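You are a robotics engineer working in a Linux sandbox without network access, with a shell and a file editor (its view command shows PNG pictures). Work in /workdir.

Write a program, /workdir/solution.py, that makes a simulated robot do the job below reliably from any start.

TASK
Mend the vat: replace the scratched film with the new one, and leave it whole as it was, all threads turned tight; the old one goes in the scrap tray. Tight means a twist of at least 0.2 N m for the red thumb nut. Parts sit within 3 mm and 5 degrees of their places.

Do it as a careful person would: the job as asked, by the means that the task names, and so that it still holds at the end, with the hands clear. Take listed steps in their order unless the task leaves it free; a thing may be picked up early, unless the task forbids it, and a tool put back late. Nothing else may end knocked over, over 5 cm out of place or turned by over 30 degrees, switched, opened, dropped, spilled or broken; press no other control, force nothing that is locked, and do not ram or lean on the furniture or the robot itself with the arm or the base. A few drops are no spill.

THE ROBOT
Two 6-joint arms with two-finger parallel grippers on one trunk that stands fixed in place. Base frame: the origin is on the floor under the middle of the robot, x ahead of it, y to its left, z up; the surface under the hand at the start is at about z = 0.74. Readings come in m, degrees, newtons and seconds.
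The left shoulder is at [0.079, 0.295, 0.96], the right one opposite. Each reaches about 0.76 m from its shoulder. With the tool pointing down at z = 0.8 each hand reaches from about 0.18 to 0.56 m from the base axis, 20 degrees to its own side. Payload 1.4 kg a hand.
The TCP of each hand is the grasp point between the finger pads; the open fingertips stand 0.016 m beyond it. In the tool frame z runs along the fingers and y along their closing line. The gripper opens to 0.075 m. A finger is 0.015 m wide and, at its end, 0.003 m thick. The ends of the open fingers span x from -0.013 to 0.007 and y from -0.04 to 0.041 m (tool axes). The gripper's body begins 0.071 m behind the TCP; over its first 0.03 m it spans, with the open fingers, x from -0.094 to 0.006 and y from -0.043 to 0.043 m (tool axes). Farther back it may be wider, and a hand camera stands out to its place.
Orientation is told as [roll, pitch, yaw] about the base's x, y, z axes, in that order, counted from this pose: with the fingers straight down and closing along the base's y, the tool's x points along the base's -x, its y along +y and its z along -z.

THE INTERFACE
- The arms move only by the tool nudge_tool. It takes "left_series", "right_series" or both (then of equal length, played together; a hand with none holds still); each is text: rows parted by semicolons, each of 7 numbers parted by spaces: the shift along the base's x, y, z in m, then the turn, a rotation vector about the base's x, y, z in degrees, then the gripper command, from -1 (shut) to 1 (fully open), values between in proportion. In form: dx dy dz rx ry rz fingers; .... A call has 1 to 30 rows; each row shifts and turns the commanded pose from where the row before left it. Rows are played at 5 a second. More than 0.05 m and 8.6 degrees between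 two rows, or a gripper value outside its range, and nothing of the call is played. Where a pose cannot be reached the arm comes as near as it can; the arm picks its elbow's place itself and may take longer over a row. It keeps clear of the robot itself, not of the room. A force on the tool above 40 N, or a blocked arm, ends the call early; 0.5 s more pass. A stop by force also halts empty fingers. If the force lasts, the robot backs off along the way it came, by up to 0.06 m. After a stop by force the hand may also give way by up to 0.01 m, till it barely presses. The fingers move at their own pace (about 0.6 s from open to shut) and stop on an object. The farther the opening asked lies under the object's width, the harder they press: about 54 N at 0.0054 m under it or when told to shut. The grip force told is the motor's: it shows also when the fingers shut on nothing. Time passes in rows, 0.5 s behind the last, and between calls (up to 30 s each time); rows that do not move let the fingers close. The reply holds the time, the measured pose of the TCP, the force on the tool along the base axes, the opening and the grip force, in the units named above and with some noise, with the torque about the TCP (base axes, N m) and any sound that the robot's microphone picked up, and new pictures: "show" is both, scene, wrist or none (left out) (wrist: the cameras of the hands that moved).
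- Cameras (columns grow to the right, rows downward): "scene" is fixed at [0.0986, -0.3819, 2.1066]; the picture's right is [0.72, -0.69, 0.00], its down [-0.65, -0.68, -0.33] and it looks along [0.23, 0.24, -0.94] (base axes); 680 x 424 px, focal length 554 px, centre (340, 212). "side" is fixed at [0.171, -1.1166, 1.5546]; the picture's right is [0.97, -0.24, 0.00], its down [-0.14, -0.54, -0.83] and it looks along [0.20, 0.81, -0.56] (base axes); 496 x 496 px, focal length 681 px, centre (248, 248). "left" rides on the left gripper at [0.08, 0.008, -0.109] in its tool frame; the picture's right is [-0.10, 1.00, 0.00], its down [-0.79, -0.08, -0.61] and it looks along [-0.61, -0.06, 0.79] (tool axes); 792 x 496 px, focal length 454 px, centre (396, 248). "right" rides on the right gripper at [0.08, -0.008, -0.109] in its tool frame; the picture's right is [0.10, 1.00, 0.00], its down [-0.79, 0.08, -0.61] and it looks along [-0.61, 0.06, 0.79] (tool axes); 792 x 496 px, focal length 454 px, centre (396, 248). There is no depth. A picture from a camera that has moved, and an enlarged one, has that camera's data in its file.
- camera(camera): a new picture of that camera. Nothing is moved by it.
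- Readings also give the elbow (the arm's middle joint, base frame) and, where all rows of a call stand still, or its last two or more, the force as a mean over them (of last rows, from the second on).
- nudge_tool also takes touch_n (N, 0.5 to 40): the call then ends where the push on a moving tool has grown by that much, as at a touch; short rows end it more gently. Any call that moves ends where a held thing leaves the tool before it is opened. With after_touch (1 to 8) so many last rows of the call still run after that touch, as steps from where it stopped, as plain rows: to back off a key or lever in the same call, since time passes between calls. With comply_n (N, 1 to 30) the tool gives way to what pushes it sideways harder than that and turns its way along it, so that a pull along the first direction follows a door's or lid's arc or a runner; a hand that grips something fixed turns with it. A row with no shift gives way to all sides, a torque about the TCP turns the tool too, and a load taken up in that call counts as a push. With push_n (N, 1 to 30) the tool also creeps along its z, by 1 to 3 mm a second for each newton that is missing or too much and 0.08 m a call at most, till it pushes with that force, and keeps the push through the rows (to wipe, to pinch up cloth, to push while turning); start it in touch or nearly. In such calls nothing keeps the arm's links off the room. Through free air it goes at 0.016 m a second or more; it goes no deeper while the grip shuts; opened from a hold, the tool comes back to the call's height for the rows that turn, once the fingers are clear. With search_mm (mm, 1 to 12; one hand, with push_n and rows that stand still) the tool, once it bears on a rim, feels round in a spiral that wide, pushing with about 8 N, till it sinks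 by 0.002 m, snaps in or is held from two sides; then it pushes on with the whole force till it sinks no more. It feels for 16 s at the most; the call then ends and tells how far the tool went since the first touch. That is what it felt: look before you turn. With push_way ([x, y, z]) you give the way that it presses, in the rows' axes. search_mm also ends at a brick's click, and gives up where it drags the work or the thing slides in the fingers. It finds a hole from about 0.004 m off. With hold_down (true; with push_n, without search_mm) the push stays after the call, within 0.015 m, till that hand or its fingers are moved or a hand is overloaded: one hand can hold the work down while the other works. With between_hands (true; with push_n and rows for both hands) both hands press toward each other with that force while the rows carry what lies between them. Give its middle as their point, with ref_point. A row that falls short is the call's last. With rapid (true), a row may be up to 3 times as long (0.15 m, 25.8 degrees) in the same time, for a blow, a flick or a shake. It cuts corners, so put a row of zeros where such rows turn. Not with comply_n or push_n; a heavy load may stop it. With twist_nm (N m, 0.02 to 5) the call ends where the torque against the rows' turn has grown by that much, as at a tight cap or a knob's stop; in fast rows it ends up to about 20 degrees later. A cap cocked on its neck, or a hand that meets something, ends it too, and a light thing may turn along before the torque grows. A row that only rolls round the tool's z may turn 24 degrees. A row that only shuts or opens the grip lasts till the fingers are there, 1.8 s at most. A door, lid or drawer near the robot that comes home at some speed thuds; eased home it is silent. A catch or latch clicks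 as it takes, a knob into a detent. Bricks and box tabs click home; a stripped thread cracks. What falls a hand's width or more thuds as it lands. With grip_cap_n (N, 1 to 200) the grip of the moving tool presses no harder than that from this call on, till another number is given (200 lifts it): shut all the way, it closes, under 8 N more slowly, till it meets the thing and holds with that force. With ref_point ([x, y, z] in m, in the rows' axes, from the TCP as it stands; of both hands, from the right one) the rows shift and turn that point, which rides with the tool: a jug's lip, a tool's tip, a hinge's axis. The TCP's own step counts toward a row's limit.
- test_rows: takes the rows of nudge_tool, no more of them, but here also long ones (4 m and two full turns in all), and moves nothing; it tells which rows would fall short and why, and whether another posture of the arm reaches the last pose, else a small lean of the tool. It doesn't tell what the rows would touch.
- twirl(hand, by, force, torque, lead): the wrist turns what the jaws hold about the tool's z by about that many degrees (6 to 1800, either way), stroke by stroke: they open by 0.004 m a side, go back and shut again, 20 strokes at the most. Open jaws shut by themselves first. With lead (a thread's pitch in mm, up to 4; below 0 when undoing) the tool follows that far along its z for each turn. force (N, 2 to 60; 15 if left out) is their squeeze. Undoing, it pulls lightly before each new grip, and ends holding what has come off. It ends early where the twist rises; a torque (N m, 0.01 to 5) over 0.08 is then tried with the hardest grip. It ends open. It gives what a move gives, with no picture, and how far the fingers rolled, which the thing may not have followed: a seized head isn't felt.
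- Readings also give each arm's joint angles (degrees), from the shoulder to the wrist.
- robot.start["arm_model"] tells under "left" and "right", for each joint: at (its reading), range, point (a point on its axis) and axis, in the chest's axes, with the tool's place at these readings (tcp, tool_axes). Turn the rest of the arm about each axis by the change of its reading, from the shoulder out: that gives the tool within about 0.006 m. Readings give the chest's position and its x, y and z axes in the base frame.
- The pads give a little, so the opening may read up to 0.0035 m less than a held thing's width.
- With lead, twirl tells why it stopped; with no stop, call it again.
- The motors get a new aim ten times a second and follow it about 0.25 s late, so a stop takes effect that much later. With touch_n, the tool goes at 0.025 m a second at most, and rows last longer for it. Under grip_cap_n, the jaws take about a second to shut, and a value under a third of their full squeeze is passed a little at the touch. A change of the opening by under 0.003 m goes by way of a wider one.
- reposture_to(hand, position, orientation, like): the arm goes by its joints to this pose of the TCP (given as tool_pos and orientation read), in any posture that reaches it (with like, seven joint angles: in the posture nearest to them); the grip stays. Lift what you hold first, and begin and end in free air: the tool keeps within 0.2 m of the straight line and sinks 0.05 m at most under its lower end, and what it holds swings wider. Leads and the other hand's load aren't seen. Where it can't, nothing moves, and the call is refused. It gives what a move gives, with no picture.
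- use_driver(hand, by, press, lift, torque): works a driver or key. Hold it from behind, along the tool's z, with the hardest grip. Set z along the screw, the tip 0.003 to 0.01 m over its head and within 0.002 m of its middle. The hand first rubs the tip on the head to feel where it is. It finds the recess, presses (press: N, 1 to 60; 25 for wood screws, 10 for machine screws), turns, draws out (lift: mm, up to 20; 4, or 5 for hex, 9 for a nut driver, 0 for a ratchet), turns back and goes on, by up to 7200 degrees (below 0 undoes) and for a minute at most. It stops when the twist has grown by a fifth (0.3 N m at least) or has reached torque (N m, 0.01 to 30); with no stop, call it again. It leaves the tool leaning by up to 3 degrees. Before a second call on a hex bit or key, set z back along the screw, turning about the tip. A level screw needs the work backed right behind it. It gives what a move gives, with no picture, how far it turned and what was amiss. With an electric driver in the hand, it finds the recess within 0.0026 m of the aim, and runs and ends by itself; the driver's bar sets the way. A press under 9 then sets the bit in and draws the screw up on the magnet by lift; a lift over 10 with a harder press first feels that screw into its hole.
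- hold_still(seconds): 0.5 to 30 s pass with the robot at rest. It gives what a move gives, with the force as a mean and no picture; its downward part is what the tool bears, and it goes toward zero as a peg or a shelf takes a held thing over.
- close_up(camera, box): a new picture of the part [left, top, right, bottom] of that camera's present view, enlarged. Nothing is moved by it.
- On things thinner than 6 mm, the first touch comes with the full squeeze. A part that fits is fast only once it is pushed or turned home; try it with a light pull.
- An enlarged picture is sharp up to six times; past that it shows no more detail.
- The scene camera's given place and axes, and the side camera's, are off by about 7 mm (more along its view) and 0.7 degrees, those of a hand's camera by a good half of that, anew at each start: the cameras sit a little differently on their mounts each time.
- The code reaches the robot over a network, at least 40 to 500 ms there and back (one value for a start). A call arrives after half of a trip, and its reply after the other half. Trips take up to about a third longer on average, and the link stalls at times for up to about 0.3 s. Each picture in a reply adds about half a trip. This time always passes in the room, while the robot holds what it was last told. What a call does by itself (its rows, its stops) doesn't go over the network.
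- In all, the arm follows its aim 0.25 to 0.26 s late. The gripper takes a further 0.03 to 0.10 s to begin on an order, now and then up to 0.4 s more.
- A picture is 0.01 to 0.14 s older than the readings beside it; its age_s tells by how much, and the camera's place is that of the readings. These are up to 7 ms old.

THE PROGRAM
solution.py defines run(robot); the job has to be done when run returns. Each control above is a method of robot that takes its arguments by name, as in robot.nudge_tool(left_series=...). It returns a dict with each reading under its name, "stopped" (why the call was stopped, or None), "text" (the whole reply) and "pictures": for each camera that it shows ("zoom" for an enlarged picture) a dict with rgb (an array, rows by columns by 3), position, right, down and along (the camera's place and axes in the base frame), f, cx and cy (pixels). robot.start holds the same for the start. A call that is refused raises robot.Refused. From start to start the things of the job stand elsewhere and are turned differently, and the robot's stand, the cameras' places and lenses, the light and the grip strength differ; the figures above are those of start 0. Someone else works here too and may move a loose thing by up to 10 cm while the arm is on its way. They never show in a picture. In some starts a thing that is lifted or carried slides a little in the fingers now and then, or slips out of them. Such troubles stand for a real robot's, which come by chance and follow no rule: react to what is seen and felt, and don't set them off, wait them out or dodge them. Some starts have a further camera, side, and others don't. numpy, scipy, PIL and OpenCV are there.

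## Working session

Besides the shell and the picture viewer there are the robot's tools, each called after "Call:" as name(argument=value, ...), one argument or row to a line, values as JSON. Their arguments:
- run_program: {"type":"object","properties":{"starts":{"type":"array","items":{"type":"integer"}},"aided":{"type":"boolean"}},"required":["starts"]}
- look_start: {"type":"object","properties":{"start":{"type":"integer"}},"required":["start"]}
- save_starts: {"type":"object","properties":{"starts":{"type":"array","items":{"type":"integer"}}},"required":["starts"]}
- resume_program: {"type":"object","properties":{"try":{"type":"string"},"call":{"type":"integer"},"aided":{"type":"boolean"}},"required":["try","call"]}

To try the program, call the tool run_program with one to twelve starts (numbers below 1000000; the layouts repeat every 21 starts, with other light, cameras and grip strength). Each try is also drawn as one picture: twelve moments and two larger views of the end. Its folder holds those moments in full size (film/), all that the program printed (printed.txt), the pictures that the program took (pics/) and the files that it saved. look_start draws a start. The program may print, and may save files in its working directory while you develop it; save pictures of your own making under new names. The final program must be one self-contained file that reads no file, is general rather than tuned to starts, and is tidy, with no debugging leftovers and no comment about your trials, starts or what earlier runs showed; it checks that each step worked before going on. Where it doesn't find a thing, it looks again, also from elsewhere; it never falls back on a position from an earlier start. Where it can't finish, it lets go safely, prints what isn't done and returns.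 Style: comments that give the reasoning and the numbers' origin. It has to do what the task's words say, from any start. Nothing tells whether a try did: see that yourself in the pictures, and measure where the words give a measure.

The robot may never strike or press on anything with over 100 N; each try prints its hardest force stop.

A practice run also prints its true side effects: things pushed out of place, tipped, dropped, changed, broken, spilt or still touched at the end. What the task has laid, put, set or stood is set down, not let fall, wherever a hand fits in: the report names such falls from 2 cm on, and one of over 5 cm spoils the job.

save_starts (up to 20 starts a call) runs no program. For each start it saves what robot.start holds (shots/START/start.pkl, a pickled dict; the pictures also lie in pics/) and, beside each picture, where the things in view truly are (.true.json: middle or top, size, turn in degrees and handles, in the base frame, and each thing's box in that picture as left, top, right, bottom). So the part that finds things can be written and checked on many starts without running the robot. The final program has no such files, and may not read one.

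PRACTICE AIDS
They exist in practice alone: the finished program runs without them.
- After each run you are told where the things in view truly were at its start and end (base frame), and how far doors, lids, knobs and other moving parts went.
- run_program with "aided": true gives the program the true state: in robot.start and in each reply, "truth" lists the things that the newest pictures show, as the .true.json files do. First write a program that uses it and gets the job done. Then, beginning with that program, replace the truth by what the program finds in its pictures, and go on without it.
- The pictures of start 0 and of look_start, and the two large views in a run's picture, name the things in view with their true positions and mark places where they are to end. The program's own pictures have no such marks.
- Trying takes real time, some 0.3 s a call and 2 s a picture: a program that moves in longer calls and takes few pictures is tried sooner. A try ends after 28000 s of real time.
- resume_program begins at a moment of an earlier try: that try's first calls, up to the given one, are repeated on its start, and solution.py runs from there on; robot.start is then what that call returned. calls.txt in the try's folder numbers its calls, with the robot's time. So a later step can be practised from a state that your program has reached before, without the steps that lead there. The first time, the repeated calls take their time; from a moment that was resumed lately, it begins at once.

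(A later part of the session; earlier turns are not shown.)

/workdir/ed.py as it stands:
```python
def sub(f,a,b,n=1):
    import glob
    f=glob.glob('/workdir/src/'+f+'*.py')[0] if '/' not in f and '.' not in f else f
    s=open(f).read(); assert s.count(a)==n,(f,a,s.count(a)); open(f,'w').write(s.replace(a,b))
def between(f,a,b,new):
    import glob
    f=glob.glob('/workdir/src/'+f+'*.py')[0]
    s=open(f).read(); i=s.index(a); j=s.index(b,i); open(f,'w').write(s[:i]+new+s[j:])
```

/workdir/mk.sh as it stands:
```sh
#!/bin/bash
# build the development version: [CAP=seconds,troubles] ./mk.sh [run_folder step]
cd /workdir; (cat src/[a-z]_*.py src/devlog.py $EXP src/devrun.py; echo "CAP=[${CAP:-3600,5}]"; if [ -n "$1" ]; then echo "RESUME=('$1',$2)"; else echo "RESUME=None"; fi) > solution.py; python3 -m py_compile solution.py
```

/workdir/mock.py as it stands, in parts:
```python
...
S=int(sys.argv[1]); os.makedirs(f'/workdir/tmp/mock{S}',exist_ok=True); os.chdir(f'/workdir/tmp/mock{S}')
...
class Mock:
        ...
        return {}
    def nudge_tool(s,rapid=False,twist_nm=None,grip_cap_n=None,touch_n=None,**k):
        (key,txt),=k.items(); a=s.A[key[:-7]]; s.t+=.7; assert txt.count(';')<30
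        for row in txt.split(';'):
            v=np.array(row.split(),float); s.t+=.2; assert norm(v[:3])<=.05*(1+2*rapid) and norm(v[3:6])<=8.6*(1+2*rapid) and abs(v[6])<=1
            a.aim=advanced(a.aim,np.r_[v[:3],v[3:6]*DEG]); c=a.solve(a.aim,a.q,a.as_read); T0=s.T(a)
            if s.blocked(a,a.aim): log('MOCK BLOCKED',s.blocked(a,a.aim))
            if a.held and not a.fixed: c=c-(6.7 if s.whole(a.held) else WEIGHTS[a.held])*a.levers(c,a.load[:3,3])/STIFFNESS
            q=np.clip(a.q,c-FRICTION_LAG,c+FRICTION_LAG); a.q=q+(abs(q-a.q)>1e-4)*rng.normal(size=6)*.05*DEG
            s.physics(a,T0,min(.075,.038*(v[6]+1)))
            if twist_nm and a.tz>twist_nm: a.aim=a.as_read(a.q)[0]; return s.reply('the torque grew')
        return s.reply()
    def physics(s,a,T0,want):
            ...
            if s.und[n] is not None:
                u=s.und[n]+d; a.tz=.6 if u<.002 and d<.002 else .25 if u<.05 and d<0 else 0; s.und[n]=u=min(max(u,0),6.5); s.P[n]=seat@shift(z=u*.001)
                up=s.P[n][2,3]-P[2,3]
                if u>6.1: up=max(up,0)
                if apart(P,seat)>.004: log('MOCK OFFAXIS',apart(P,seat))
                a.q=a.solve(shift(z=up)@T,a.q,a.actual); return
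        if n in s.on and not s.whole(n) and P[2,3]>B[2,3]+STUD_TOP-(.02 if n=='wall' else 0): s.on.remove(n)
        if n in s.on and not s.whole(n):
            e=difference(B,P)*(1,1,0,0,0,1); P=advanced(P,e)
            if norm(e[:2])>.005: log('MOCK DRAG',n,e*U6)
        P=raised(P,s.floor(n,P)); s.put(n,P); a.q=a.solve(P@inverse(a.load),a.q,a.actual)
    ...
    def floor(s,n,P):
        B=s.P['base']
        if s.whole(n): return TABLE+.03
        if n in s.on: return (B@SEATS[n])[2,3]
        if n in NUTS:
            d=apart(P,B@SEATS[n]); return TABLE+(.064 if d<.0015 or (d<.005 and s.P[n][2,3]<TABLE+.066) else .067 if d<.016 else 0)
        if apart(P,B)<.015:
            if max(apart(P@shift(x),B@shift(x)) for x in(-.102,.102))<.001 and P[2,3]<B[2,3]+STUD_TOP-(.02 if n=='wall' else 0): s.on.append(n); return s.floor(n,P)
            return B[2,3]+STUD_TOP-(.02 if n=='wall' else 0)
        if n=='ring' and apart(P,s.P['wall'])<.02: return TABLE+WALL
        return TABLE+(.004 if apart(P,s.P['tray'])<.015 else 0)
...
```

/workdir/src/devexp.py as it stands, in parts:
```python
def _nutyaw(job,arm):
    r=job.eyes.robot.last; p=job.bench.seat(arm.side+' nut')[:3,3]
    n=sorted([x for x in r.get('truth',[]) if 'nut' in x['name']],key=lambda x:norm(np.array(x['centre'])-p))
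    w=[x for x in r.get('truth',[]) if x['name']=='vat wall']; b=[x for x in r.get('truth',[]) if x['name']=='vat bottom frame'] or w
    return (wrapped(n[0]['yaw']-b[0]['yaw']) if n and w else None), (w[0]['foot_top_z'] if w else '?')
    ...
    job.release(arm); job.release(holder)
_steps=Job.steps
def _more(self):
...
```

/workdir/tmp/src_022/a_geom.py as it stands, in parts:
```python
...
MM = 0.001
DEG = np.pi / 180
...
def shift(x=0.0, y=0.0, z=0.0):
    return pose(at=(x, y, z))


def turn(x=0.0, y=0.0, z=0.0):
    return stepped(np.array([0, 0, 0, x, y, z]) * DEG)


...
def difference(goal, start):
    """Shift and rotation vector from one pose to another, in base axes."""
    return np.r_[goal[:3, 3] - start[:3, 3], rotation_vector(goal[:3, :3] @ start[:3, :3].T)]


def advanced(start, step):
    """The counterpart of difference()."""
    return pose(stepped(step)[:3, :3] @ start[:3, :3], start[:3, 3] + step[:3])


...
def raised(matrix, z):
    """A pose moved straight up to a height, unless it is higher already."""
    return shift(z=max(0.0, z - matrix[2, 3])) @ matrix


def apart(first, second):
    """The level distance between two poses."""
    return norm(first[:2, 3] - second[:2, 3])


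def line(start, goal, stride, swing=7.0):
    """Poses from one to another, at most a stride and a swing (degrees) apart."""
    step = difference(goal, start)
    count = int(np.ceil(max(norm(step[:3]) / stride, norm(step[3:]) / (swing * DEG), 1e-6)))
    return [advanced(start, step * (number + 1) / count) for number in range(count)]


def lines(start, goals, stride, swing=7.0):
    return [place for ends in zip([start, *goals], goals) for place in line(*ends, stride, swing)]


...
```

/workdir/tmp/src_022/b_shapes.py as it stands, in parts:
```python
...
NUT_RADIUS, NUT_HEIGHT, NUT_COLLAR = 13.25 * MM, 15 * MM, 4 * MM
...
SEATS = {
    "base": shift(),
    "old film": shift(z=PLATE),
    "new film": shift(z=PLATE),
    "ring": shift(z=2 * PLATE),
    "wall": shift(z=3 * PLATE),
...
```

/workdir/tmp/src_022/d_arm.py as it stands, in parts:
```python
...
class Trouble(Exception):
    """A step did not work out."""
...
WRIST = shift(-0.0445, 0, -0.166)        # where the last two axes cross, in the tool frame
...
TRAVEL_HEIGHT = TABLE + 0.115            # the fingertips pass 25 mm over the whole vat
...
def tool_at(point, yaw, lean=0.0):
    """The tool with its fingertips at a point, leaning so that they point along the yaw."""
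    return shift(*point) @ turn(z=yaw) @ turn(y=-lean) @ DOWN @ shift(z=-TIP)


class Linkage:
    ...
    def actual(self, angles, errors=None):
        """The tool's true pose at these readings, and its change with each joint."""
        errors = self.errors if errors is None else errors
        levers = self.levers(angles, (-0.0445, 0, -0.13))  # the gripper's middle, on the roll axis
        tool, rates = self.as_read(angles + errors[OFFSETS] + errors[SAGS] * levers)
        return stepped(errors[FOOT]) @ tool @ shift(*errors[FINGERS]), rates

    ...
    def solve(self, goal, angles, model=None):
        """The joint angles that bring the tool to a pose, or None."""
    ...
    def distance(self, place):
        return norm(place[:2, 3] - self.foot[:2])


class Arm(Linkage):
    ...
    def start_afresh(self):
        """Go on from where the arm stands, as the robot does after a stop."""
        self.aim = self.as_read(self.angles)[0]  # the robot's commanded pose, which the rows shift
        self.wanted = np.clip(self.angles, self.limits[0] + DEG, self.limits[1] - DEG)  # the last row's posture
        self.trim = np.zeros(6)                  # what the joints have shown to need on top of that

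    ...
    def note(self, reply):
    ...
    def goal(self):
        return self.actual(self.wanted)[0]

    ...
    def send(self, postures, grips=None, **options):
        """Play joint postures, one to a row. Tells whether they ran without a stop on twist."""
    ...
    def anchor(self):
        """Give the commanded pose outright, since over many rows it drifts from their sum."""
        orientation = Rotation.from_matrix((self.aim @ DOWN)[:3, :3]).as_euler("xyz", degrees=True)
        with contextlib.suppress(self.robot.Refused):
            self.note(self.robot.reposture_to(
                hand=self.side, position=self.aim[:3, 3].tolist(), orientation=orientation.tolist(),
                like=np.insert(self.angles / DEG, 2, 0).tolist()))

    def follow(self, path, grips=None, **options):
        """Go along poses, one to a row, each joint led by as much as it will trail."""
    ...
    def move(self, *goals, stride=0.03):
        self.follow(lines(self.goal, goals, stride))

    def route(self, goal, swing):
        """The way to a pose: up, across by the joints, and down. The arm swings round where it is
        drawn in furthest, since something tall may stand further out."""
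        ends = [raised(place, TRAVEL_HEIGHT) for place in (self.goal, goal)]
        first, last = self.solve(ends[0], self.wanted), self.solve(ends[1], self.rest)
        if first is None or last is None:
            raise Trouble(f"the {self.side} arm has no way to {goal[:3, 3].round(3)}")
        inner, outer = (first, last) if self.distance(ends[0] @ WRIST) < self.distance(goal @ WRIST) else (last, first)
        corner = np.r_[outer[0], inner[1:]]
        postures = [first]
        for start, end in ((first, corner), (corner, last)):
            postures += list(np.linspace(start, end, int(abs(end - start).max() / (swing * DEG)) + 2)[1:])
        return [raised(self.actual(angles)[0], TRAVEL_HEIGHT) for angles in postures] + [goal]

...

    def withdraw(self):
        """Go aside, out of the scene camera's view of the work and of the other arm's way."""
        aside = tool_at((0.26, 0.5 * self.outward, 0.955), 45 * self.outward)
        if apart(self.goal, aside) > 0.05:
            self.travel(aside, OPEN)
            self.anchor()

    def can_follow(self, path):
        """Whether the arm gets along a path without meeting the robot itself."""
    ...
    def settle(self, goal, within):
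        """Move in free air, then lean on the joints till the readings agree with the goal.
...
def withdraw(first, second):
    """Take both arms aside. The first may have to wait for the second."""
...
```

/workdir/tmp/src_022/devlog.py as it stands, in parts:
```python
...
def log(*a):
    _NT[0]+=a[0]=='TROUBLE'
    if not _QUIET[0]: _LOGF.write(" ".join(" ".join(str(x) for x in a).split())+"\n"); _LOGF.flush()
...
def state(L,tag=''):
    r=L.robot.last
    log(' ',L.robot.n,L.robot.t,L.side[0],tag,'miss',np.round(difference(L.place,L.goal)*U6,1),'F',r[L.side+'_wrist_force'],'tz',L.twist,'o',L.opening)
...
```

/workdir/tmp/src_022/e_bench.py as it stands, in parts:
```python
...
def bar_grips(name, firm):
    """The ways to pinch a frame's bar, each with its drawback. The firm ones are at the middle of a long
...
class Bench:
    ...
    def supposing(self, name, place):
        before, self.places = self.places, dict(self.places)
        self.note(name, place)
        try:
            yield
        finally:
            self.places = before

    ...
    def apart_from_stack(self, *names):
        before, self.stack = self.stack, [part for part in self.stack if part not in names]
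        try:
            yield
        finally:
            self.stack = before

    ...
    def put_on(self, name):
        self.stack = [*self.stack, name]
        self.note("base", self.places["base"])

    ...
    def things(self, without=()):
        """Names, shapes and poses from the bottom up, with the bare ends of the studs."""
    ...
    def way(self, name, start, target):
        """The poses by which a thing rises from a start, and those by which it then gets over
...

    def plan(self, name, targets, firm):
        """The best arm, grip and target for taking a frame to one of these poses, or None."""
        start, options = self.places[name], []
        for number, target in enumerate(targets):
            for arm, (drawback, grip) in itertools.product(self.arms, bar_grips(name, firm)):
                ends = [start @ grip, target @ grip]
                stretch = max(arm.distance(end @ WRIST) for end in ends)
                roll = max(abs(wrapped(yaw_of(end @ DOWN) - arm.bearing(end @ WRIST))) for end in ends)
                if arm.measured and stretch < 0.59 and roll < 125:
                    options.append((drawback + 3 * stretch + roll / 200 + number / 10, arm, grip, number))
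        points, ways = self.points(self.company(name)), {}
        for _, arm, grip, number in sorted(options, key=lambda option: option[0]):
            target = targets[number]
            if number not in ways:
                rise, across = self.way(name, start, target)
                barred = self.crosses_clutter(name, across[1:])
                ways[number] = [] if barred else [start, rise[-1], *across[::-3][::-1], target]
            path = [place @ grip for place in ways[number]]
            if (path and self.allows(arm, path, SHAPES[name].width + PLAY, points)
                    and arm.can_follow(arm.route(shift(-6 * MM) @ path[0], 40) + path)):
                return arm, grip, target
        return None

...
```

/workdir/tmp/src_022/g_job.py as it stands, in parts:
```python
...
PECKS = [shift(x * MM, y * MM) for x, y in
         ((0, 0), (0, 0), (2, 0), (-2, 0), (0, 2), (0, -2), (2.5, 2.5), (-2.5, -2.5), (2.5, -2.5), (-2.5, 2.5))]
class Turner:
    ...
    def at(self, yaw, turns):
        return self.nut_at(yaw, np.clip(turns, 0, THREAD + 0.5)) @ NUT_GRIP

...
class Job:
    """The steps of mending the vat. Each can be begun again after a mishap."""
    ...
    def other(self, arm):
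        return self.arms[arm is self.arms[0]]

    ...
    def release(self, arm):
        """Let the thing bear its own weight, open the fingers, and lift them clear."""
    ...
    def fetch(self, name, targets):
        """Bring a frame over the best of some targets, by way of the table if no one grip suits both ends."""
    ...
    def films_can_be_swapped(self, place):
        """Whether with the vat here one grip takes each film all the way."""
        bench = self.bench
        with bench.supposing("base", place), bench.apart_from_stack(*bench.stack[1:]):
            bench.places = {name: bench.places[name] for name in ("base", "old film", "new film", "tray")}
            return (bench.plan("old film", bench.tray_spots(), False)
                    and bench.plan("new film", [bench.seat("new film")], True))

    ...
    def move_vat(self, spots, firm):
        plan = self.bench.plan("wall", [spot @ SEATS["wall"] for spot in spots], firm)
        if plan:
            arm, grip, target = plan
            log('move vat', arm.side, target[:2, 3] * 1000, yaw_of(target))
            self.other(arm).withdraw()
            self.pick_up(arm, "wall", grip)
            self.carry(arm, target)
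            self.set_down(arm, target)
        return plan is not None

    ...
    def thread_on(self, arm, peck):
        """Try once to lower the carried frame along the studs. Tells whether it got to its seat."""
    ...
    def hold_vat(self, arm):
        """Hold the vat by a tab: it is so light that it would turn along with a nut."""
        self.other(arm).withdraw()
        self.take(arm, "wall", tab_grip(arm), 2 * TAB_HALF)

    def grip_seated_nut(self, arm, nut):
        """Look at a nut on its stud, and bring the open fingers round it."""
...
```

View /workdir/tmp/m.png

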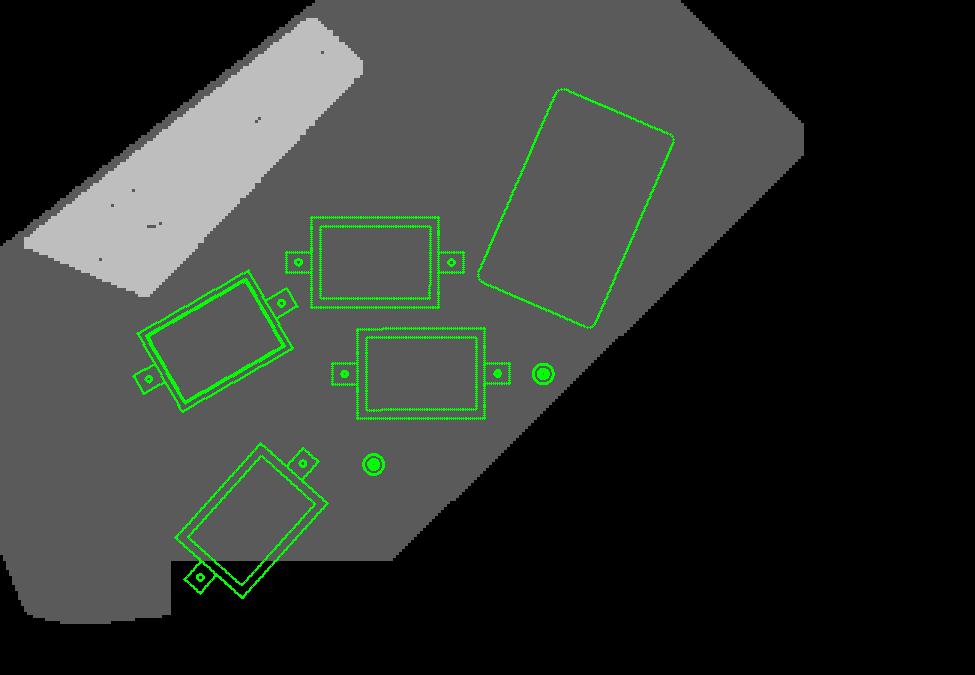

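```bash
cd /workdir && cat ed.py && cat mk_all.sh && python3 - <<'E'
from ed import *
sub('e_','''    def plan(self, name, targets, firm):
        """The best arm, grip and target for taking a frame to one of these poses, or None."""''','''    def plan(self, name, targets, firm, arms=None):
        """The best arm, grip and target for taking a frame to one of these poses, or None."""''')
sub('e_','itertools.product(self.arms, bar_grips(name, firm)):','itertools.product(arms or self.arms, bar_grips(name, firm)):')
sub('e_','if arm.measured and stretch < 0.59 and roll < 125:','if stretch < 0.59 and roll < 125:')
sub('g_','''        plan = self.bench.plan("wall", [spot @ SEATS["wall"] for spot in spots], firm)
''','''        plan = self.bench.plan("wall", [spot @ SEATS["wall"] for spot in spots], firm,
                               [arm for arm in self.arms if arm.measured])
''')
sub('g_','''        """Whether with the vat here one grip takes each film all the way."""
        bench = self.bench
        with bench.supposing("base", place), bench.apart_from_stack(*bench.stack[1:]):''','''        """Whether with the vat here, even a little further off, one grip takes each film all the way."""
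        bench = self.bench
        with bench.supposing("base", shift(0.01, 0.01) @ place), bench.apart_from_stack(*bench.stack[1:]):''')
between('d_','    def route(self, goal, swing):','    def withdraw(self):','''    def route(self, goal, swing, drawn_in=1.0):
        """The way to a pose: up, across by the joints, and down. By choice the arm swings round
        drawn in as far as at the nearer end, since something tall may stand further out."""
        ends = [raised(place, TRAVEL_HEIGHT) for place in (self.goal, goal)]
        first, last = self.solve(ends[0], self.wanted), self.solve(ends[1], self.rest)
        if first is None or last is None:
            raise Trouble(f"the {self.side} arm has no way to {goal[:3, 3].round(3)}")
        inner, outer = (first, last) if self.distance(ends[0] @ WRIST) < self.distance(goal @ WRIST) else (last, first)
        swinging = (outer + drawn_in * (inner - outer))[1:]
        postures = [first]
        for end in (np.r_[first[0], swinging], np.r_[last[0], swinging], last):
            count = int(np.ceil(abs(end - postures[-1]).max() / (swing * DEG) - 1e-6))
            postures += list(np.linspace(postures[-1], end, count + 1)[1:])
        return [raised(self.actual(angles)[0], TRAVEL_HEIGHT) for angles in postures] + [goal]

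    def travel(self, goal, opening):
        """Take the empty hand to a pose, clear of the robot's body. It opens only once it is over the things."""
        drawn_in = next((share for share in (1, 0.5, 0) if self.can_follow(self.route(goal, 20, share))), 1)
        up, *onward = self.route(goal, 6, drawn_in)
        rise, rest = line(self.goal, up, 0.02), lines(up, onward, 0.045, 8)
        self.follow(rise + rest, [self.grip] * len(rise) + [opening] * len(rest))

''')
E
sed -n '/def route/,/def can_follow/p' src/d_arm.py | tail -22; time ./mk_all.sh 5 26 47 1 10 13 7 22
```

```text
def sub(f,a,b,n=1):
    import glob
    f=glob.glob('/workdir/src/'+f+'*.py')[0] if '/' not in f and '.' not in f else f
    s=open(f).read(); assert s.count(a)==n,(f,a,s.count(a)); open(f,'w').write(s.replace(a,b))
def between(f,a,b,new):
    import glob
    f=glob.glob('/workdir/src/'+f+'*.py')[0]
    s=open(f).read(); i=s.index(a); j=s.index(b,i); open(f,'w').write(s[:i]+new+s[j:])
#!/bin/bash
cd /workdir; printf "%s\n" "$@" | xargs -P2 -I{} sh -c 'timeout 280 python3 mock.py {} 2>&1 | tail -4 | cut -c1-200 | uniq -c; grep -E "MOCK [^N]" tmp/mock{}/out.txt | cut -c1-30 | sort | uniq -c | head -4'
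        swinging = (outer + drawn_in * (inner - outer))[1:]
        postures = [first]
        for end in (np.r_[first[0], swinging], np.r_[last[0], swinging], last):
            count = int(np.ceil(abs(end - postures[-1]).max() / (swing * DEG) - 1e-6))
            postures += list(np.linspace(postures[-1], end, count + 1)[1:])
        return [raised(self.actual(angles)[0], TRAVEL_HEIGHT) for angles in postures] + [goal]

    def travel(self, goal, opening):
        """Take the empty hand to a pose, clear of the robot's body. It opens only once it is over the things."""
        drawn_in = next((share for share in (1, 0.5, 0) if self.can_follow(self.route(goal, 20, share))), 1)
        up, *onward = self.route(goal, 6, drawn_in)
        rise, rest = line(self.goal, up, 0.02), lines(up, onward, 0.045, 8)
        self.follow(rise + rest, [self.grip] * len(rise) + [opening] * len(rest))

    def withdraw(self):
        """Go aside, out of the scene camera's view of the work and of the other arm's way."""
        aside = tool_at((0.26, 0.5 * self.outward, 0.955), 45 * self.outward)
        if apart(self.goal, aside) > 0.05:
            self.travel(aside, OPEN)
            self.anchor()

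    def can_follow(self, path):
      1 The vat is mended.
      1 26 t 1109 cpu 82 tests 93 ['base', 'new film', 'ring', 'wall'] {'left nut': np.float64(2.0329579813152222e-07), 'right nut': np.float64(0.0)} home [-17.  -3.   0.] tray 13
      1 MOCK OFFAXIS 0.004042226983065
      1 MOCK OFFAXIS 0.005829016484144
      1 MOCK OFFAXIS 0.005879856127140
      1 The vat is mended.
      1 5 t 1130 cpu 83 tests 93 ['base', 'new film', 'ring', 'wall'] {'left nut': np.float64(0.0), 'right nut': np.float64(0.0)} home [-17.  -3.  -0.] tray 5
      1 MOCK OFFAXIS 0.004428629172306
      1 The vat is mended.
      1 1 t 1105 cpu 81 tests 97 ['base', 'new film', 'ring', 'wall'] {'left nut': np.float64(0.0), 'right nut': np.float64(2.3243621190734606e-07)} home [-20.  11.   0.] tray 5
      1 MOCK OFFAXIS 0.004876694567846
      1 MOCK OFFAXIS 0.004898820863905
      1 MOCK OFFAXIS 0.005089562393650
      1 MOCK OFFAXIS 0.005245902002742
      1 The vat is mended.
      1 47 t 1114 cpu 81 tests 101 ['base', 'new film', 'ring', 'wall'] {'left nut': np.float64(1.3288638930220032e-05), 'right nut': np.float64(2.0837666730244565e-05)} home [-11.  -6.  -0.] tray 5
      1 MOCK OFFAXIS 0.004958007448279
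      1 The vat is mended.
      1 10 t 1111 cpu 78 tests 99 ['base', 'new film', 'ring', 'wall'] {'left nut': np.float64(0.0), 'right nut': np.float64(0.0)} home [-7. 10.  0.] tray 4
      1 MOCK OFFAXIS 0.004413647735134
      1 The vat is mended.
      1 13 t 1150 cpu 81 tests 99 ['base', 'new film', 'ring', 'wall'] {'left nut': np.float64(0.0), 'right nut': np.float64(0.0)} home [-9. -2. -0.] tray 4
      1 MOCK OFFAXIS 0.004721624731467
      1 The vat is mended.
      1 7 t 1110 cpu 77 tests 91 ['base', 'new film', 'ring', 'wall'] {'left nut': np.float64(0.0), 'right nut': np.float64(0.0)} home [-18.  -0.   0.] tray 1
      1 MOCK DRAG wall [ 4.27 -3.15 -0
      1 MOCK OFFAXIS 0.004565814951444
      1 MOCK OFFAXIS 0.005271980553941
      1 MOCK OFFAXIS 0.005462004892404
      1 The vat is mended.
      1 22 t 1108 cpu 81 tests 98 ['base', 'new film', 'ring', 'wall'] {'left nut': np.float64(0.0), 'right nut': np.float64(0.0)} home [-2.  9. -0.] tray 5
      1 MOCK OFFAXIS 0.004656535548758
      1 MOCK OFFAXIS 0.004823104525522
      1 MOCK OFFAXIS 0.004991103437400
      1 MOCK OFFAXIS 0.005501920393440
real	5m28.351s
user	10m38.224s
sys	0m3.586s
```

```bash
cd /workdir && python3 - <<'E'
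s=open('src/devexp.py').read()
i=s.index('_steps=Job.steps')
s=s[:i]+'''def _rethread(job,name):
    b=job.bench; arm,_=job.fetch(name,[shift(.002)@b.seat(name)])
    if not any(job.thread_on(arm,p) for p in PECKS): raise Trouble('no rethread')
    b.put_on(name); job.release(arm)
def _pressed(job,name):
    b=job.bench; arm,_=job.fetch(name,[b.seat(name)])
    if not any(job.thread_on(arm,p) for p in PECKS): raise Trouble('no rethread')
    b.put_on(name); arm.burden=0; w=arm.wanted.copy()
    try: arm.send([arm.wanted]*25,push_n=26)
    except Trouble as e: log('PROBE push',e)
    state(arm,'PROBE pressed'); arm.start_afresh(); arm.anchor(); job.release(arm)
def _twirl(job,arm,by):
    holder,nut=job.other(arm),arm.side+' nut'; job.hold_vat(holder); t=job.grip_seated_nut(arm,nut)
    arm.settle(t.seat@tool_at((0,0,NUT_COLLAR),0,0),1*MM)
    for k in range(2):
        y0=_nutyaw(job,arm)[0]
        try: r=arm.note(arm.robot.twirl(hand=arm.side,by=by,force=30,torque=.35,lead=1))
        except Exception as e: log('PROBE twirl',repr(e)); break
        log('PROBE twirl',y0,_nutyaw(job,arm)[0],r['text'][:500])
    arm.start_afresh(); arm.grip=arm.opening; arm.anchor(); job.release(arm); job.release(holder)
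_steps=Job.steps
def _more(self):
    s=_steps(self); l,r=self.arms
    w=[x for x in self.eyes.robot.start.get('truth',[]) if x['name']=='vat wall']
    x0=w[0]['centre'][0] if w else float(_os.environ.get('X0',.418))
    T=(-.8,10); B=(.15,8); F=(.15,0); N=(-.1,6)
    W=lambda *v:[('work',_work,self,*x) for x in v]; S=lambda *i:[s[k] for k in i]
    def seat(name,z,yaw=0): return [('seat',lambda: SEATS.update({name:shift(z=z*MM)@turn(z=yaw)}))]
    aside=[('aside',self.put_aside,'old film')]; on=lambda n:[('on '+n,self.put_on,n)]
    one=S(13,14)+W((r,[F,N,T,(.3,0),F,N,T]))
    V={.418:s[:9]+[('rethread',_rethread,self,'old film')]+S(11,12)+one,
       .400:s[:9]+seat('wall',20)+S(12)+S(13,14)+W((r,[F,N,T,(-3,0)])),
       .409:s[:9]+seat('new film',20)+S(10,12)+one,
       .399:s[:10]+[('press',_pressed,self,'new film')]+S(11,12)+one,
       .391:s[:9]+aside+S(10,11,12)+one+W((l,[F,N,T]),(r,[(.3,0),F,N,T])),
       .473:s[:10]+seat('new film',10,180)+S(10,11,12)+one,
       .491:s[:15]+W((l,[(.5,0)]),(r,[(.5,0)]))+[('twirl',_twirl,self,r,500),('twirl',_twirl,self,l,500)]+W((r,[B]),(l,[B])),
       .537:s[:11],.565:s[:11]}
    k=min(V,key=lambda a:abs(a-x0)); log('PROBE VAR',k)
    return V[k]
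Job.steps=_more
'''
open('src/devexp.py','w').write(s)
m=open('mock.py').read()
m=m.replace("if max(apart(P@shift(x),B@shift(x)) for x in(-.102,.102))<.001","if min(max(apart(P@shift(x),B@shift(k*x)) for x in(-.102,.102)) for k in(1,-1))<.001")
m=m.replace("e=difference(B,P)*(1,1,0,0,0,1); P=advanced(P,e)","e=min((difference(B@turn(z=k),P)*(1,1,0,0,0,1) for k in(0,180)),key=norm); P=advanced(P,e)")
m=m.replace("grip_cap_n=None,touch_n=None,**k","grip_cap_n=None,touch_n=None,push_n=None,**k")
open('mock.py','w').write(m)
E
for p in "9 .418" "11 .473" "15 .399" "8 .491"; do echo $p; done | xargs -P2 -L1 sh -c 'X0=$1 EXP=src/devexp.py timeout 250 python3 mock.py $0 2>&1 | tail -4 | cut -c1-200'
```

```text
The vat is mended.
11 t 964 cpu 64 tests 79 ['base', 'new film', 'ring', 'wall'] {'left nut': np.float64(5.444277162401515), 'right nut': np.float64(0.0)} home [ -69. -129.    4.] tray 1
Could not rethread this time: the base is not where it should be.
Could not rethread this time: something lies under the old film.
Not done: rethread; put on the sealing ring; put on the wall; start the left nut; start the right nut; work
9 t 841 cpu 123 tests 113 ['base'] {'left nut': None, 'right nut': None} home [-0. -0.  0.] tray 309
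The vat is mended.
15 t 967 cpu 62 tests 78 ['base', 'new film', 'ring', 'wall'] {'left nut': np.float64(5.445156012943817), 'right nut': np.float64(0.0)} home [-0. -0.  0.] tray 2
Could not twirl this time: the right arm has no way to [ 0.26 -0.5   0.97].
Could not twirl this time: the right arm has no way to [ 0.26 -0.5   0.97].
Not done: twirl; twirl; work; work
8 t 1182 cpu 73 tests 99 ['base', 'new film', 'ring', 'wall'] {'left nut': np.float64(0.5036459059232399), 'right nut': np.float64(0.5017864444272918)} home [-74.   4. -25.] tray 1
```

```bash
cd /workdir && sed -n '/rethread call/,$p' tmp/mock9/out.txt | cut -c1-170 | head -14; sed -n '/twirl call/,$p' tmp/mock8/out.txt | cut -c1-170 | head -14
```

```text
== STEP 9 rethread call 294 t 509.8 real 43
see 303 base 0.86 301 [-0.52 0.71 0.05 -0.01 -0. -0.11]
settle 0 [ 0.3 0.43 0.14 0.18 -0.16 -0.04] trim [0. 0. 0. 0. 0. 0.]
306 530.6 l took old film miss [ 0.1 0.6 0.3 -0.1 0.2 -0. ] F [0, 0, 0] tz 0 o 0.0116
307 534.1 l moved old film miss [ 0.5 0.3 0.6 -0.2 0. -0. ] F [0, 0, 0] tz 0 o 0.0116
308 535.4 l moved old film miss [ 0. 0.6 -0. 0.1 0.1 -0.1] F [0, 0, 0] tz 0 o 0.0116
load 310 old film 0.82 0.83 207 [-0.26 -0.05 0.13 -0.01 -0.13 -0.05]
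loose 0.0 0.0 [ 0. -0. 0. 0. 0. 0.]
see 310 base 0.0 0 [0. 0. 0. 0. 0. 0.]
TROUBLE rethread the base is not where it should be
311 538.2 l moved old film miss [-0. 0.7 -0.3 0.1 0.1 -0.1] F [0, 0, 0] tz 0 o 0.0116
312 539.5 l moved old film miss [ 0.4 0.4 0.3 0. -0. -0.1] F [0, 0, 0] tz 0 o 0.0116
313 540.8 l moved old film miss [ 0.4 0.4 -0.1 0. -0. -0.1] F [0, 0, 0] tz 0 o 0.0116
314 542.1 l moved old film miss [-0.1 0.8 1.3 0.1 0.1 -0.1] F [0, 0, 0] tz 0 o 0.0116
== STEP 17 twirl call 645 t 1139.8 real 72
see 653 base 0.93 1033 [-0.07 -0.14 -0.06 -0.04 0.03 -0.34]
settle 2 [-0.19 0.43 -0.38 -0.03 0.05 0.05] trim [0.01 0. 0. 0. 0. 0. ]
658 1158.1 l took wall miss [-0.2 0.4 -0.4 -0. 0.1 0. ] F [0, 0, 0] tz 0 o 0.0274
see 663 base 0.93 912 [ 0.07 0.11 -0.06 -0.02 -0.01 0.33]
part 663 right nut 0.84 184 [-0.04 -0.06 -0.03 0. 0. 0. ]
settle 0 [-0.2 0.61 -0.22 -0.05 -0.09 0.04] trim [0. 0. 0. 0. 0. 0.]
settle 0 [-0.58 0.29 0.34 -0.13 -0.09 0.1 ] trim [0. 0. 0. 0. 0. 0.]
PROBE twirl AttributeError("'Mock' object has no attribute 'twirl'")
TROUBLE twirl the right arm cannot reach [0.4 0. 0.85]
TROUBLE twirl the right arm has no way to [ 0.26 -0.5 0.97]
TROUBLE twirl the right arm has no way to [ 0.26 -0.5 0.97]
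TROUBLE twirl the right arm has no way to [ 0.26 -0.5 0.97]
TROUBLE twirl the right arm has no way to [ 0.26 -0.5 0.97]
```

```bash
cd /workdir && python3 - <<'E'
from ed import *
sub('src/devexp.py','''    if not any(job.thread_on(arm,p) for p in PECKS): raise Trouble('no rethread')
    b.put_on(name); job.release(arm)
''','''    job.eyes.see=lambda *a:0
    try:
        if not any(job.thread_on(arm,p) for p in PECKS): raise Trouble('no rethread')
    finally: del job.eyes.see
    b.put_on(name); job.release(arm)
''')
sub('src/devexp.py',"       .399:s[:10]+","       .491:s[:10]+")
sub('src/devexp.py',"       .491:s[:15]+","       .399:s[:15]+")
sub('src/devexp.py',"arm.anchor(); job.release(arm); job.release(holder)","arm.anchor(); arm.move(t.at(0,0)); job.release(arm); job.release(holder)")
sub('d_','''        ends = [raised(place, TRAVEL_HEIGHT) for place in (self.goal, goal)]
        first, last = self.solve(ends[0], self.wanted), self.solve(ends[1], self.rest)
        if first is None or last is None:
            raise Trouble(f"the {self.side} arm has no way to {goal[:3, 3].round(3)}")
        inner, outer = (first, last) if self.distance(ends[0] @ WRIST) < self.distance(goal @ WRIST) else (last, first)
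''','''        up = raised(self.goal, TRAVEL_HEIGHT)
        first, last = self.solve(up, self.wanted), self.solve(raised(goal, TRAVEL_HEIGHT), self.rest)
        if first is None:  # stretched to the full, the arm has to draw back as it rises
            first = self.solve(shift(*0.05 * (self.foot - up[:3, 3])) @ up, self.wanted)
        if first is None or last is None:
            raise Trouble(f"the {self.side} arm has no way to {goal[:3, 3].round(3)}")
        inner, outer = (first, last) if self.distance(up @ WRIST) < self.distance(goal @ WRIST) else (last, first)
''')
E
for p in "9 .418" "15 .399"; do echo $p; done | xargs -P2 -L1 sh -c 'X0=$1 EXP=src/devexp.py timeout 250 python3 mock.py $0 2>&1 | tail -4 | cut -c1-200'; EXP=src/devexp.py CAP=5000,5 ./mk.sh
```

```text
The vat is mended.
9 t 911 cpu 64 tests 72 ['base', 'old film', 'ring', 'wall'] {'left nut': np.float64(5.444272265020762), 'right nut': np.float64(3.7469855088229705e-05)} home [0. 0. 0.] tray 322
The vat is mended.
15 t 1233 cpu 78 tests 103 ['base', 'new film', 'ring', 'wall'] {'left nut': np.float64(0.15366882298721182), 'right nut': np.float64(0.15064835127865767)} home [-0.  0.  0.] tray 2
```

Call:
run_program(
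  starts=[9,12,14,15,19,11,8,47,70],
  aided=true,
)

```text
start 9: the program ran to its end; ended at 991 s after 576 calls; force stops 0; side effects: none; picture: runs/025_start9/film.png
truly, at the start (base frame, m): vat bottom frame middle [0.418, 0.117, 0.774], turned -110.0 degrees; new film middle [0.337, 0.336, 0.745], turned -79.0 degrees; sealing ring middle [0.418, 0.117, 0.765], turned -110.0 degrees; vat wall middle [0.418, 0.117, 0.784], turned -110.0 degrees; red thumb nut middle [0.454, 0.212, 0.805], turned -110.0 degrees; red thumb nut middle [0.382, 0.021, 0.805], turned -110.0 degrees; scratched film middle [0.418, 0.117, 0.755], turned -110.0 degrees; scrap tray top [0.391, -0.204, 0.744], turned -107.0 degrees; scrap tray middle [0.391, -0.204, 0.752], turned -107.0 degrees; vat leaflet middle [0.676, 0.118, 0.873], turned -90.0 degrees
truly, at the end (base frame, m): vat bottom frame middle [0.41, 0.114, 0.774], turned -110.0 degrees; new film middle [0.337, 0.336, 0.745], turned -79.0 degrees; sealing ring middle [0.411, 0.115, 0.765], turned -110.0 degrees; vat wall middle [0.41, 0.115, 0.784], turned -110.0 degrees; red thumb nut middle [0.446, 0.21, 0.811], turned 82.0 degrees; red thumb nut middle [0.375, 0.018, 0.805], turned -106.0 degrees; scratched film middle [0.41, 0.115, 0.755], turned -110.0 degrees; scrap tray top [0.391, -0.204, 0.744], turned -107.0 degrees; scrap tray middle [0.391, -0.204, 0.752], turned -107.0 degrees; vat leaflet middle [0.676, 0.118, 0.873], turned -90.0 degrees; timbered storey middle [0.44, 0.63, 0.763], turned -98.0 degrees; square keep middle [0.53, 0.63, 0.777], turned -84.0 degrees; keep roof middle [0.35, 0.63, 0.765], turned -86.0 degrees
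The vat is mended.

start 12: the program ran to its end; ended at 1355 s after 735 calls; force stops 0; side effects: none; picture: runs/025_start12/film.png
truly, at the start (base frame, m): vat bottom frame middle [0.4, 0.135, 0.774], turned -129.0 degrees; new film middle [0.358, 0.355, 0.745], turned -94.0 degrees; sealing ring middle [0.4, 0.135, 0.765], turned -129.0 degrees; vat wall middle [0.4, 0.135, 0.784], turned -129.0 degrees; red thumb nut middle [0.464, 0.215, 0.805], turned -129.0 degrees; red thumb nut middle [0.336, 0.056, 0.805], turned -129.0 degrees; scratched film middle [0.4, 0.135, 0.755], turned -129.0 degrees; scrap tray top [0.366, -0.203, 0.744], turned -63.0 degrees; scrap tray middle [0.366, -0.203, 0.752], turned -63.0 degrees; vat leaflet middle [0.725, 0.153, 0.873], turned -93.0 degrees
truly, at the end (base frame, m): vat bottom frame middle [0.43, 0.089, 0.774], turned -96.0 degrees; new film middle [0.358, 0.355, 0.745], turned -94.0 degrees; sealing ring middle [0.529, 0.404, 0.745], turned -89.0 degrees; vat wall middle [0.43, 0.09, 0.774], turned -95.0 degrees; red thumb nut middle [0.44, 0.191, 0.811], turned 159.0 degrees; red thumb nut middle [0.42, -0.012, 0.805], turned -61.0 degrees; scratched film middle [0.43, 0.088, 0.755], turned -95.0 degrees; scrap tray top [0.366, -0.203, 0.744], turned -63.0 degrees; scrap tray middle [0.366, -0.203, 0.752], turned -63.0 degrees; vat leaflet middle [0.725, 0.153, 0.873], turned -93.0 degrees
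Could not work this time: stopped in row 6 (right hand): the held thing left the tool; the commanded pose is now the measured one.
Could not work this time: stopped in row 6 (right hand): the held thing left the tool; the commanded pose is now the measured one.
Could not work this time: stopped in row 9 (right hand): the held thing left the tool; the commanded pose is now the measured one.
The vat is mended.

start 14: the program ran to its end; ended at 1012 s after 593 calls; force stops 0; side effects: none; picture: runs/025_start14/film.png
truly, at the start (base frame, m): vat bottom frame middle [0.409, 0.141, 0.774], turned -92.0 degrees; new film middle [0.281, 0.365, 0.745], turned -75.0 degrees; sealing ring middle [0.409, 0.141, 0.765], turned -92.0 degrees; vat wall middle [0.409, 0.141, 0.784], turned -92.0 degrees; red thumb nut middle [0.412, 0.243, 0.805], turned -92.0 degrees; red thumb nut middle [0.406, 0.039, 0.805], turned -92.0 degrees; scratched film middle [0.409, 0.141, 0.755], turned -92.0 degrees; scrap tray top [0.372, -0.195, 0.744], turned -69.0 degrees; scrap tray middle [0.372, -0.195, 0.752], turned -69.0 degrees; vat leaflet middle [0.659, 0.166, 0.873], turned -80.0 degrees
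truly, at the end (base frame, m): vat bottom frame middle [0.409, 0.137, 0.774], turned -93.0 degrees; new film middle [0.41, 0.136, 0.765], turned -93.0 degrees; sealing ring middle [0.524, -0.072, 0.745], turned -76.0 degrees; vat wall middle [0.408, 0.137, 0.784], turned -93.0 degrees; red thumb nut middle [0.414, 0.239, 0.811], turned 105.0 degrees; red thumb nut middle [0.404, 0.035, 0.805], turned -72.0 degrees; scratched film middle [0.409, 0.137, 0.755], turned -93.0 degrees; scrap tray top [0.372, -0.195, 0.744], turned -69.0 degrees; scrap tray middle [0.372, -0.195, 0.752], turned -69.0 degrees; vat leaflet middle [0.659, 0.166, 0.873], turned -80.0 degrees; timbered storey middle [0.39, 0.68, 0.763], turned -98.0 degrees; square keep middle [0.48, 0.68, 0.777], turned -84.0 degrees
Could not put on the wall this time: the wall is not where it should be.
The vat is mended.

start 15: the program ran to its end; ended at 1803 s after 777 calls; force stops 0; side effects: none; picture: runs/025_start15/film.png
truly, at the start (base frame, m): vat bottom frame middle [0.399, 0.091, 0.774], turned -101.0 degrees; new film middle [0.251, 0.304, 0.745], turned -98.0 degrees; sealing ring middle [0.399, 0.091, 0.765], turned -101.0 degrees; vat wall middle [0.399, 0.091, 0.784], turned -101.0 degrees; red thumb nut middle [0.418, 0.191, 0.805], turned -101.0 degrees; red thumb nut middle [0.38, -0.009, 0.805], turned -101.0 degrees; scratched film middle [0.399, 0.091, 0.755], turned -101.0 degrees; scrap tray top [0.399, -0.24, 0.744], turned -98.0 degrees; scrap tray middle [0.399, -0.24, 0.752], turned -98.0 degrees; vat leaflet middle [0.655, -0.002, 0.873], turned -95.0 degrees
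truly, at the end (base frame, m): vat bottom frame middle [0.401, 0.096, 0.774], turned -100.0 degrees; new film middle [0.401, 0.097, 0.755], turned -100.0 degrees; sealing ring middle [0.402, 0.096, 0.765], turned -100.0 degrees; vat wall middle [0.401, 0.097, 0.784], turned -100.0 degrees; red thumb nut middle [0.42, 0.197, 0.805], turned -141.0 degrees; red thumb nut middle [0.383, -0.004, 0.805], turned 60.0 degrees; scratched film middle [0.399, -0.242, 0.749], turned -99.0 degrees; scrap tray top [0.399, -0.24, 0.744], turned -98.0 degrees; scrap tray middle [0.399, -0.24, 0.752], turned -98.0 degrees; vat leaflet middle [0.655, -0.002, 0.873], turned -95.0 degrees
Could not take off the sealing ring this time: stopped in row 12 (left hand): the held thing left the tool; the commanded pose is now the measured one.
Could not start the left nut this time: something is in the way of the left hand.
The vat is mended.

start 19: the program ran to its end; ended at 1470 s after 781 calls; force stops 0; side effects: none; picture: runs/025_start19/film.png
truly, at the start (base frame, m): vat bottom frame middle [0.392, 0.133, 0.774], turned -115.0 degrees; new film middle [0.312, 0.347, 0.745], turned -84.0 degrees; sealing ring middle [0.392, 0.133, 0.765], turned -115.0 degrees; vat wall middle [0.392, 0.133, 0.784], turned -115.0 degrees; red thumb nut middle [0.434, 0.225, 0.805], turned -115.0 degrees; red thumb nut middle [0.349, 0.04, 0.805], turned -115.0 degrees; scratched film middle [0.392, 0.133, 0.755], turned -115.0 degrees; scrap tray top [0.36, -0.186, 0.744], turned -86.0 degrees; scrap tray middle [0.36, -0.186, 0.752], turned -86.0 degrees; vat leaflet middle [0.667, 0.181, 0.873], turned -95.0 degrees
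truly, at the end (base frame, m): vat bottom frame middle [0.429, 0.124, 0.774], turned -102.0 degrees; new film middle [0.429, 0.125, 0.755], turned -102.0 degrees; sealing ring middle [0.429, 0.124, 0.765], turned -102.0 degrees; vat wall middle [0.429, 0.125, 0.784], turned -101.0 degrees; red thumb nut middle [0.45, 0.224, 0.805], turned -98.0 degrees; red thumb nut middle [0.409, 0.024, 0.805], turned 97.0 degrees; scratched film middle [0.433, -0.402, 0.745], turned -175.0 degrees; scrap tray top [0.36, -0.186, 0.744], turned -86.0 degrees; vat leaflet middle [0.667, 0.181, 0.873], turned -95.0 degrees; scrap tray middle [0.36, -0.186, 0.752], turned -86.0 degrees
The vat is mended.

start 11: the program ran to its end; ended at 1217 s after 646 calls; force stops 0; side effects: none; picture: runs/025_start11/film.png
truly, at the start (base frame, m): vat bottom frame middle [0.473, 0.178, 0.774], turned -104.0 degrees; new film middle [0.313, 0.349, 0.745], turned -80.0 degrees; sealing ring middle [0.473, 0.178, 0.765], turned -104.0 degrees; vat wall middle [0.473, 0.178, 0.784], turned -104.0 degrees; red thumb nut middle [0.497, 0.277, 0.805], turned -104.0 degrees; red thumb nut middle [0.448, 0.079, 0.805], turned -104.0 degrees; scratched film middle [0.473, 0.178, 0.755], turned -104.0 degrees; scrap tray top [0.339, -0.27, 0.744], turned -88.0 degrees; scrap tray middle [0.339, -0.27, 0.752], turned -88.0 degrees
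truly, at the end (base frame, m): vat bottom frame middle [0.413, 0.037, 0.774], turned -101.0 degrees; new film middle [0.414, 0.038, 0.755], turned 79.0 degrees; sealing ring middle [0.413, 0.038, 0.765], turned -101.0 degrees; vat wall middle [0.413, 0.038, 0.786], turned -101.0 degrees; red thumb nut middle [0.433, 0.137, 0.811], turned 100.0 degrees; red thumb nut middle [0.394, -0.063, 0.805], turned 26.0 degrees; scratched film middle [0.343, -0.274, 0.749], turned -88.0 degrees; scrap tray top [0.339, -0.27, 0.744], turned -88.0 degrees; scrap tray middle [0.339, -0.27, 0.752], turned -88.0 degrees; vat leaflet middle [0.722, -0.012, 0.873], turned -79.0 degrees
The vat is mended.

start 8: the program ran to its end; ended at 1128 s after 663 calls; force stops 0; side effects: none; picture: runs/025_start8/film.png
truly, at the start (base frame, m): vat bottom frame middle [0.49, 0.101, 0.774], turned -74.0 degrees; new film middle [0.294, 0.333, 0.745], turned -83.0 degrees; sealing ring middle [0.49, 0.101, 0.765], turned -74.0 degrees; vat wall middle [0.49, 0.101, 0.784], turned -74.0 degrees; red thumb nut middle [0.463, 0.199, 0.805], turned -74.0 degrees; red thumb nut middle [0.518, 0.002, 0.805], turned -74.0 degrees; scratched film middle [0.49, 0.101, 0.755], turned -74.0 degrees; scrap tray top [0.409, -0.209, 0.744], turned -100.0 degrees; scrap tray middle [0.409, -0.209, 0.752], turned -100.0 degrees; vat leaflet middle [0.726, 0.012, 0.873], turned -85.0 degrees
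truly, at the end (base frame, m): vat bottom frame middle [0.444, 0.104, 0.774], turned -101.0 degrees; new film middle [0.444, 0.104, 0.755], turned -101.0 degrees; sealing ring middle [0.443, 0.103, 0.765], turned -101.0 degrees; vat wall middle [0.443, 0.105, 0.786], turned -101.0 degrees; red thumb nut middle [0.463, 0.204, 0.811], turned 98.0 degrees; red thumb nut middle [0.424, 0.004, 0.805], turned 21.0 degrees; scratched film middle [0.412, -0.207, 0.749], turned -100.0 degrees; scrap tray top [0.409, -0.209, 0.744], turned -100.0 degrees; scrap tray middle [0.409, -0.209, 0.752], turned -100.0 degrees; vat leaflet middle [0.726, 0.012, 0.873], turned -85.0 degrees; timbered storey middle [0.44, 0.63, 0.763], turned -98.0 degrees; square keep middle [0.53, 0.63, 0.777], turned -84.0 degrees; keep roof middle [0.35, 0.63, 0.765], turned -86.0 degrees
The vat is mended.

start 47: the program ran to its end; ended at 826 s after 431 calls; force stops 0; side effects: none; picture: runs/025_start47/film.png
truly, at the start (base frame, m): vat bottom frame middle [0.537, 0.239, 0.774], turned -67.0 degrees; new film middle [0.254, 0.313, 0.745], turned -41.0 degrees; sealing ring middle [0.537, 0.239, 0.765], turned -67.0 degrees; vat wall middle [0.537, 0.239, 0.784], turned -67.0 degrees; red thumb nut middle [0.498, 0.333, 0.805], turned -67.0 degrees; red thumb nut middle [0.576, 0.145, 0.805], turned -67.0 degrees; scratched film middle [0.537, 0.239, 0.755], turned -67.0 degrees; scrap tray top [0.67, -0.113, 0.744], turned -23.0 degrees
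truly, at the end (base frame, m): vat bottom frame middle [0.451, 0.06, 0.774], turned -89.0 degrees; new film middle [0.45, 0.06, 0.755], turned -89.0 degrees; sealing ring middle [0.631, 0.137, 0.745], turned -74.0 degrees; vat wall middle [0.496, 0.333, 0.754], turned -75.0 degrees; red thumb nut middle [0.331, 0.152, 0.747], turned -162.0 degrees; red thumb nut middle [0.332, 0.059, 0.747], turned -76.0 degrees; scratched film middle [0.67, -0.113, 0.749], turned -22.0 degrees; scrap tray top [0.67, -0.113, 0.744], turned -23.0 degrees; scrap tray middle [0.67, -0.113, 0.752], turned -23.0 degrees; vat leaflet middle [0.765, 0.371, 0.873], turned -43.0 degrees
Could not put on the new film this time: the base is not where it should be.
The vat is mended.

start 70: the program ran to its end; ended at 937 s after 505 calls; force stops 0; side effects: none; picture: runs/025_start70/film.png
truly, at the start (base frame, m): vat bottom frame middle [0.565, 0.173, 0.774], turned -87.0 degrees; new film middle [0.459, 0.381, 0.745], turned -80.0 degrees; sealing ring middle [0.565, 0.173, 0.765], turned -87.0 degrees; vat wall middle [0.565, 0.173, 0.784], turned -87.0 degrees; red thumb nut middle [0.56, 0.275, 0.805], turned -87.0 degrees; red thumb nut middle [0.57, 0.071, 0.805], turned -87.0 degrees; scratched film middle [0.565, 0.173, 0.755], turned -87.0 degrees; scrap tray top [0.486, -0.252, 0.744], turned -97.0 degrees; scrap tray middle [0.486, -0.252, 0.752], turned -97.0 degrees
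truly, at the end (base frame, m): vat bottom frame middle [0.421, 0.063, 0.774], turned -100.0 degrees; new film middle [0.421, 0.062, 0.755], turned -100.0 degrees; sealing ring middle [0.319, 0.361, 0.745], turned -85.0 degrees; vat wall middle [0.585, 0.106, 0.754], turned -100.0 degrees; red thumb nut middle [0.376, 0.239, 0.747], turned -158.0 degrees; red thumb nut middle [0.345, -0.104, 0.747], turned -167.0 degrees; scratched film middle [0.489, -0.254, 0.749], turned -97.0 degrees; scrap tray top [0.486, -0.252, 0.744], turned -97.0 degrees; scrap tray middle [0.486, -0.252, 0.752], turned -97.0 degrees
Could not put on the new film this time: the new film does not go onto the studs.
The vat is mended.
```

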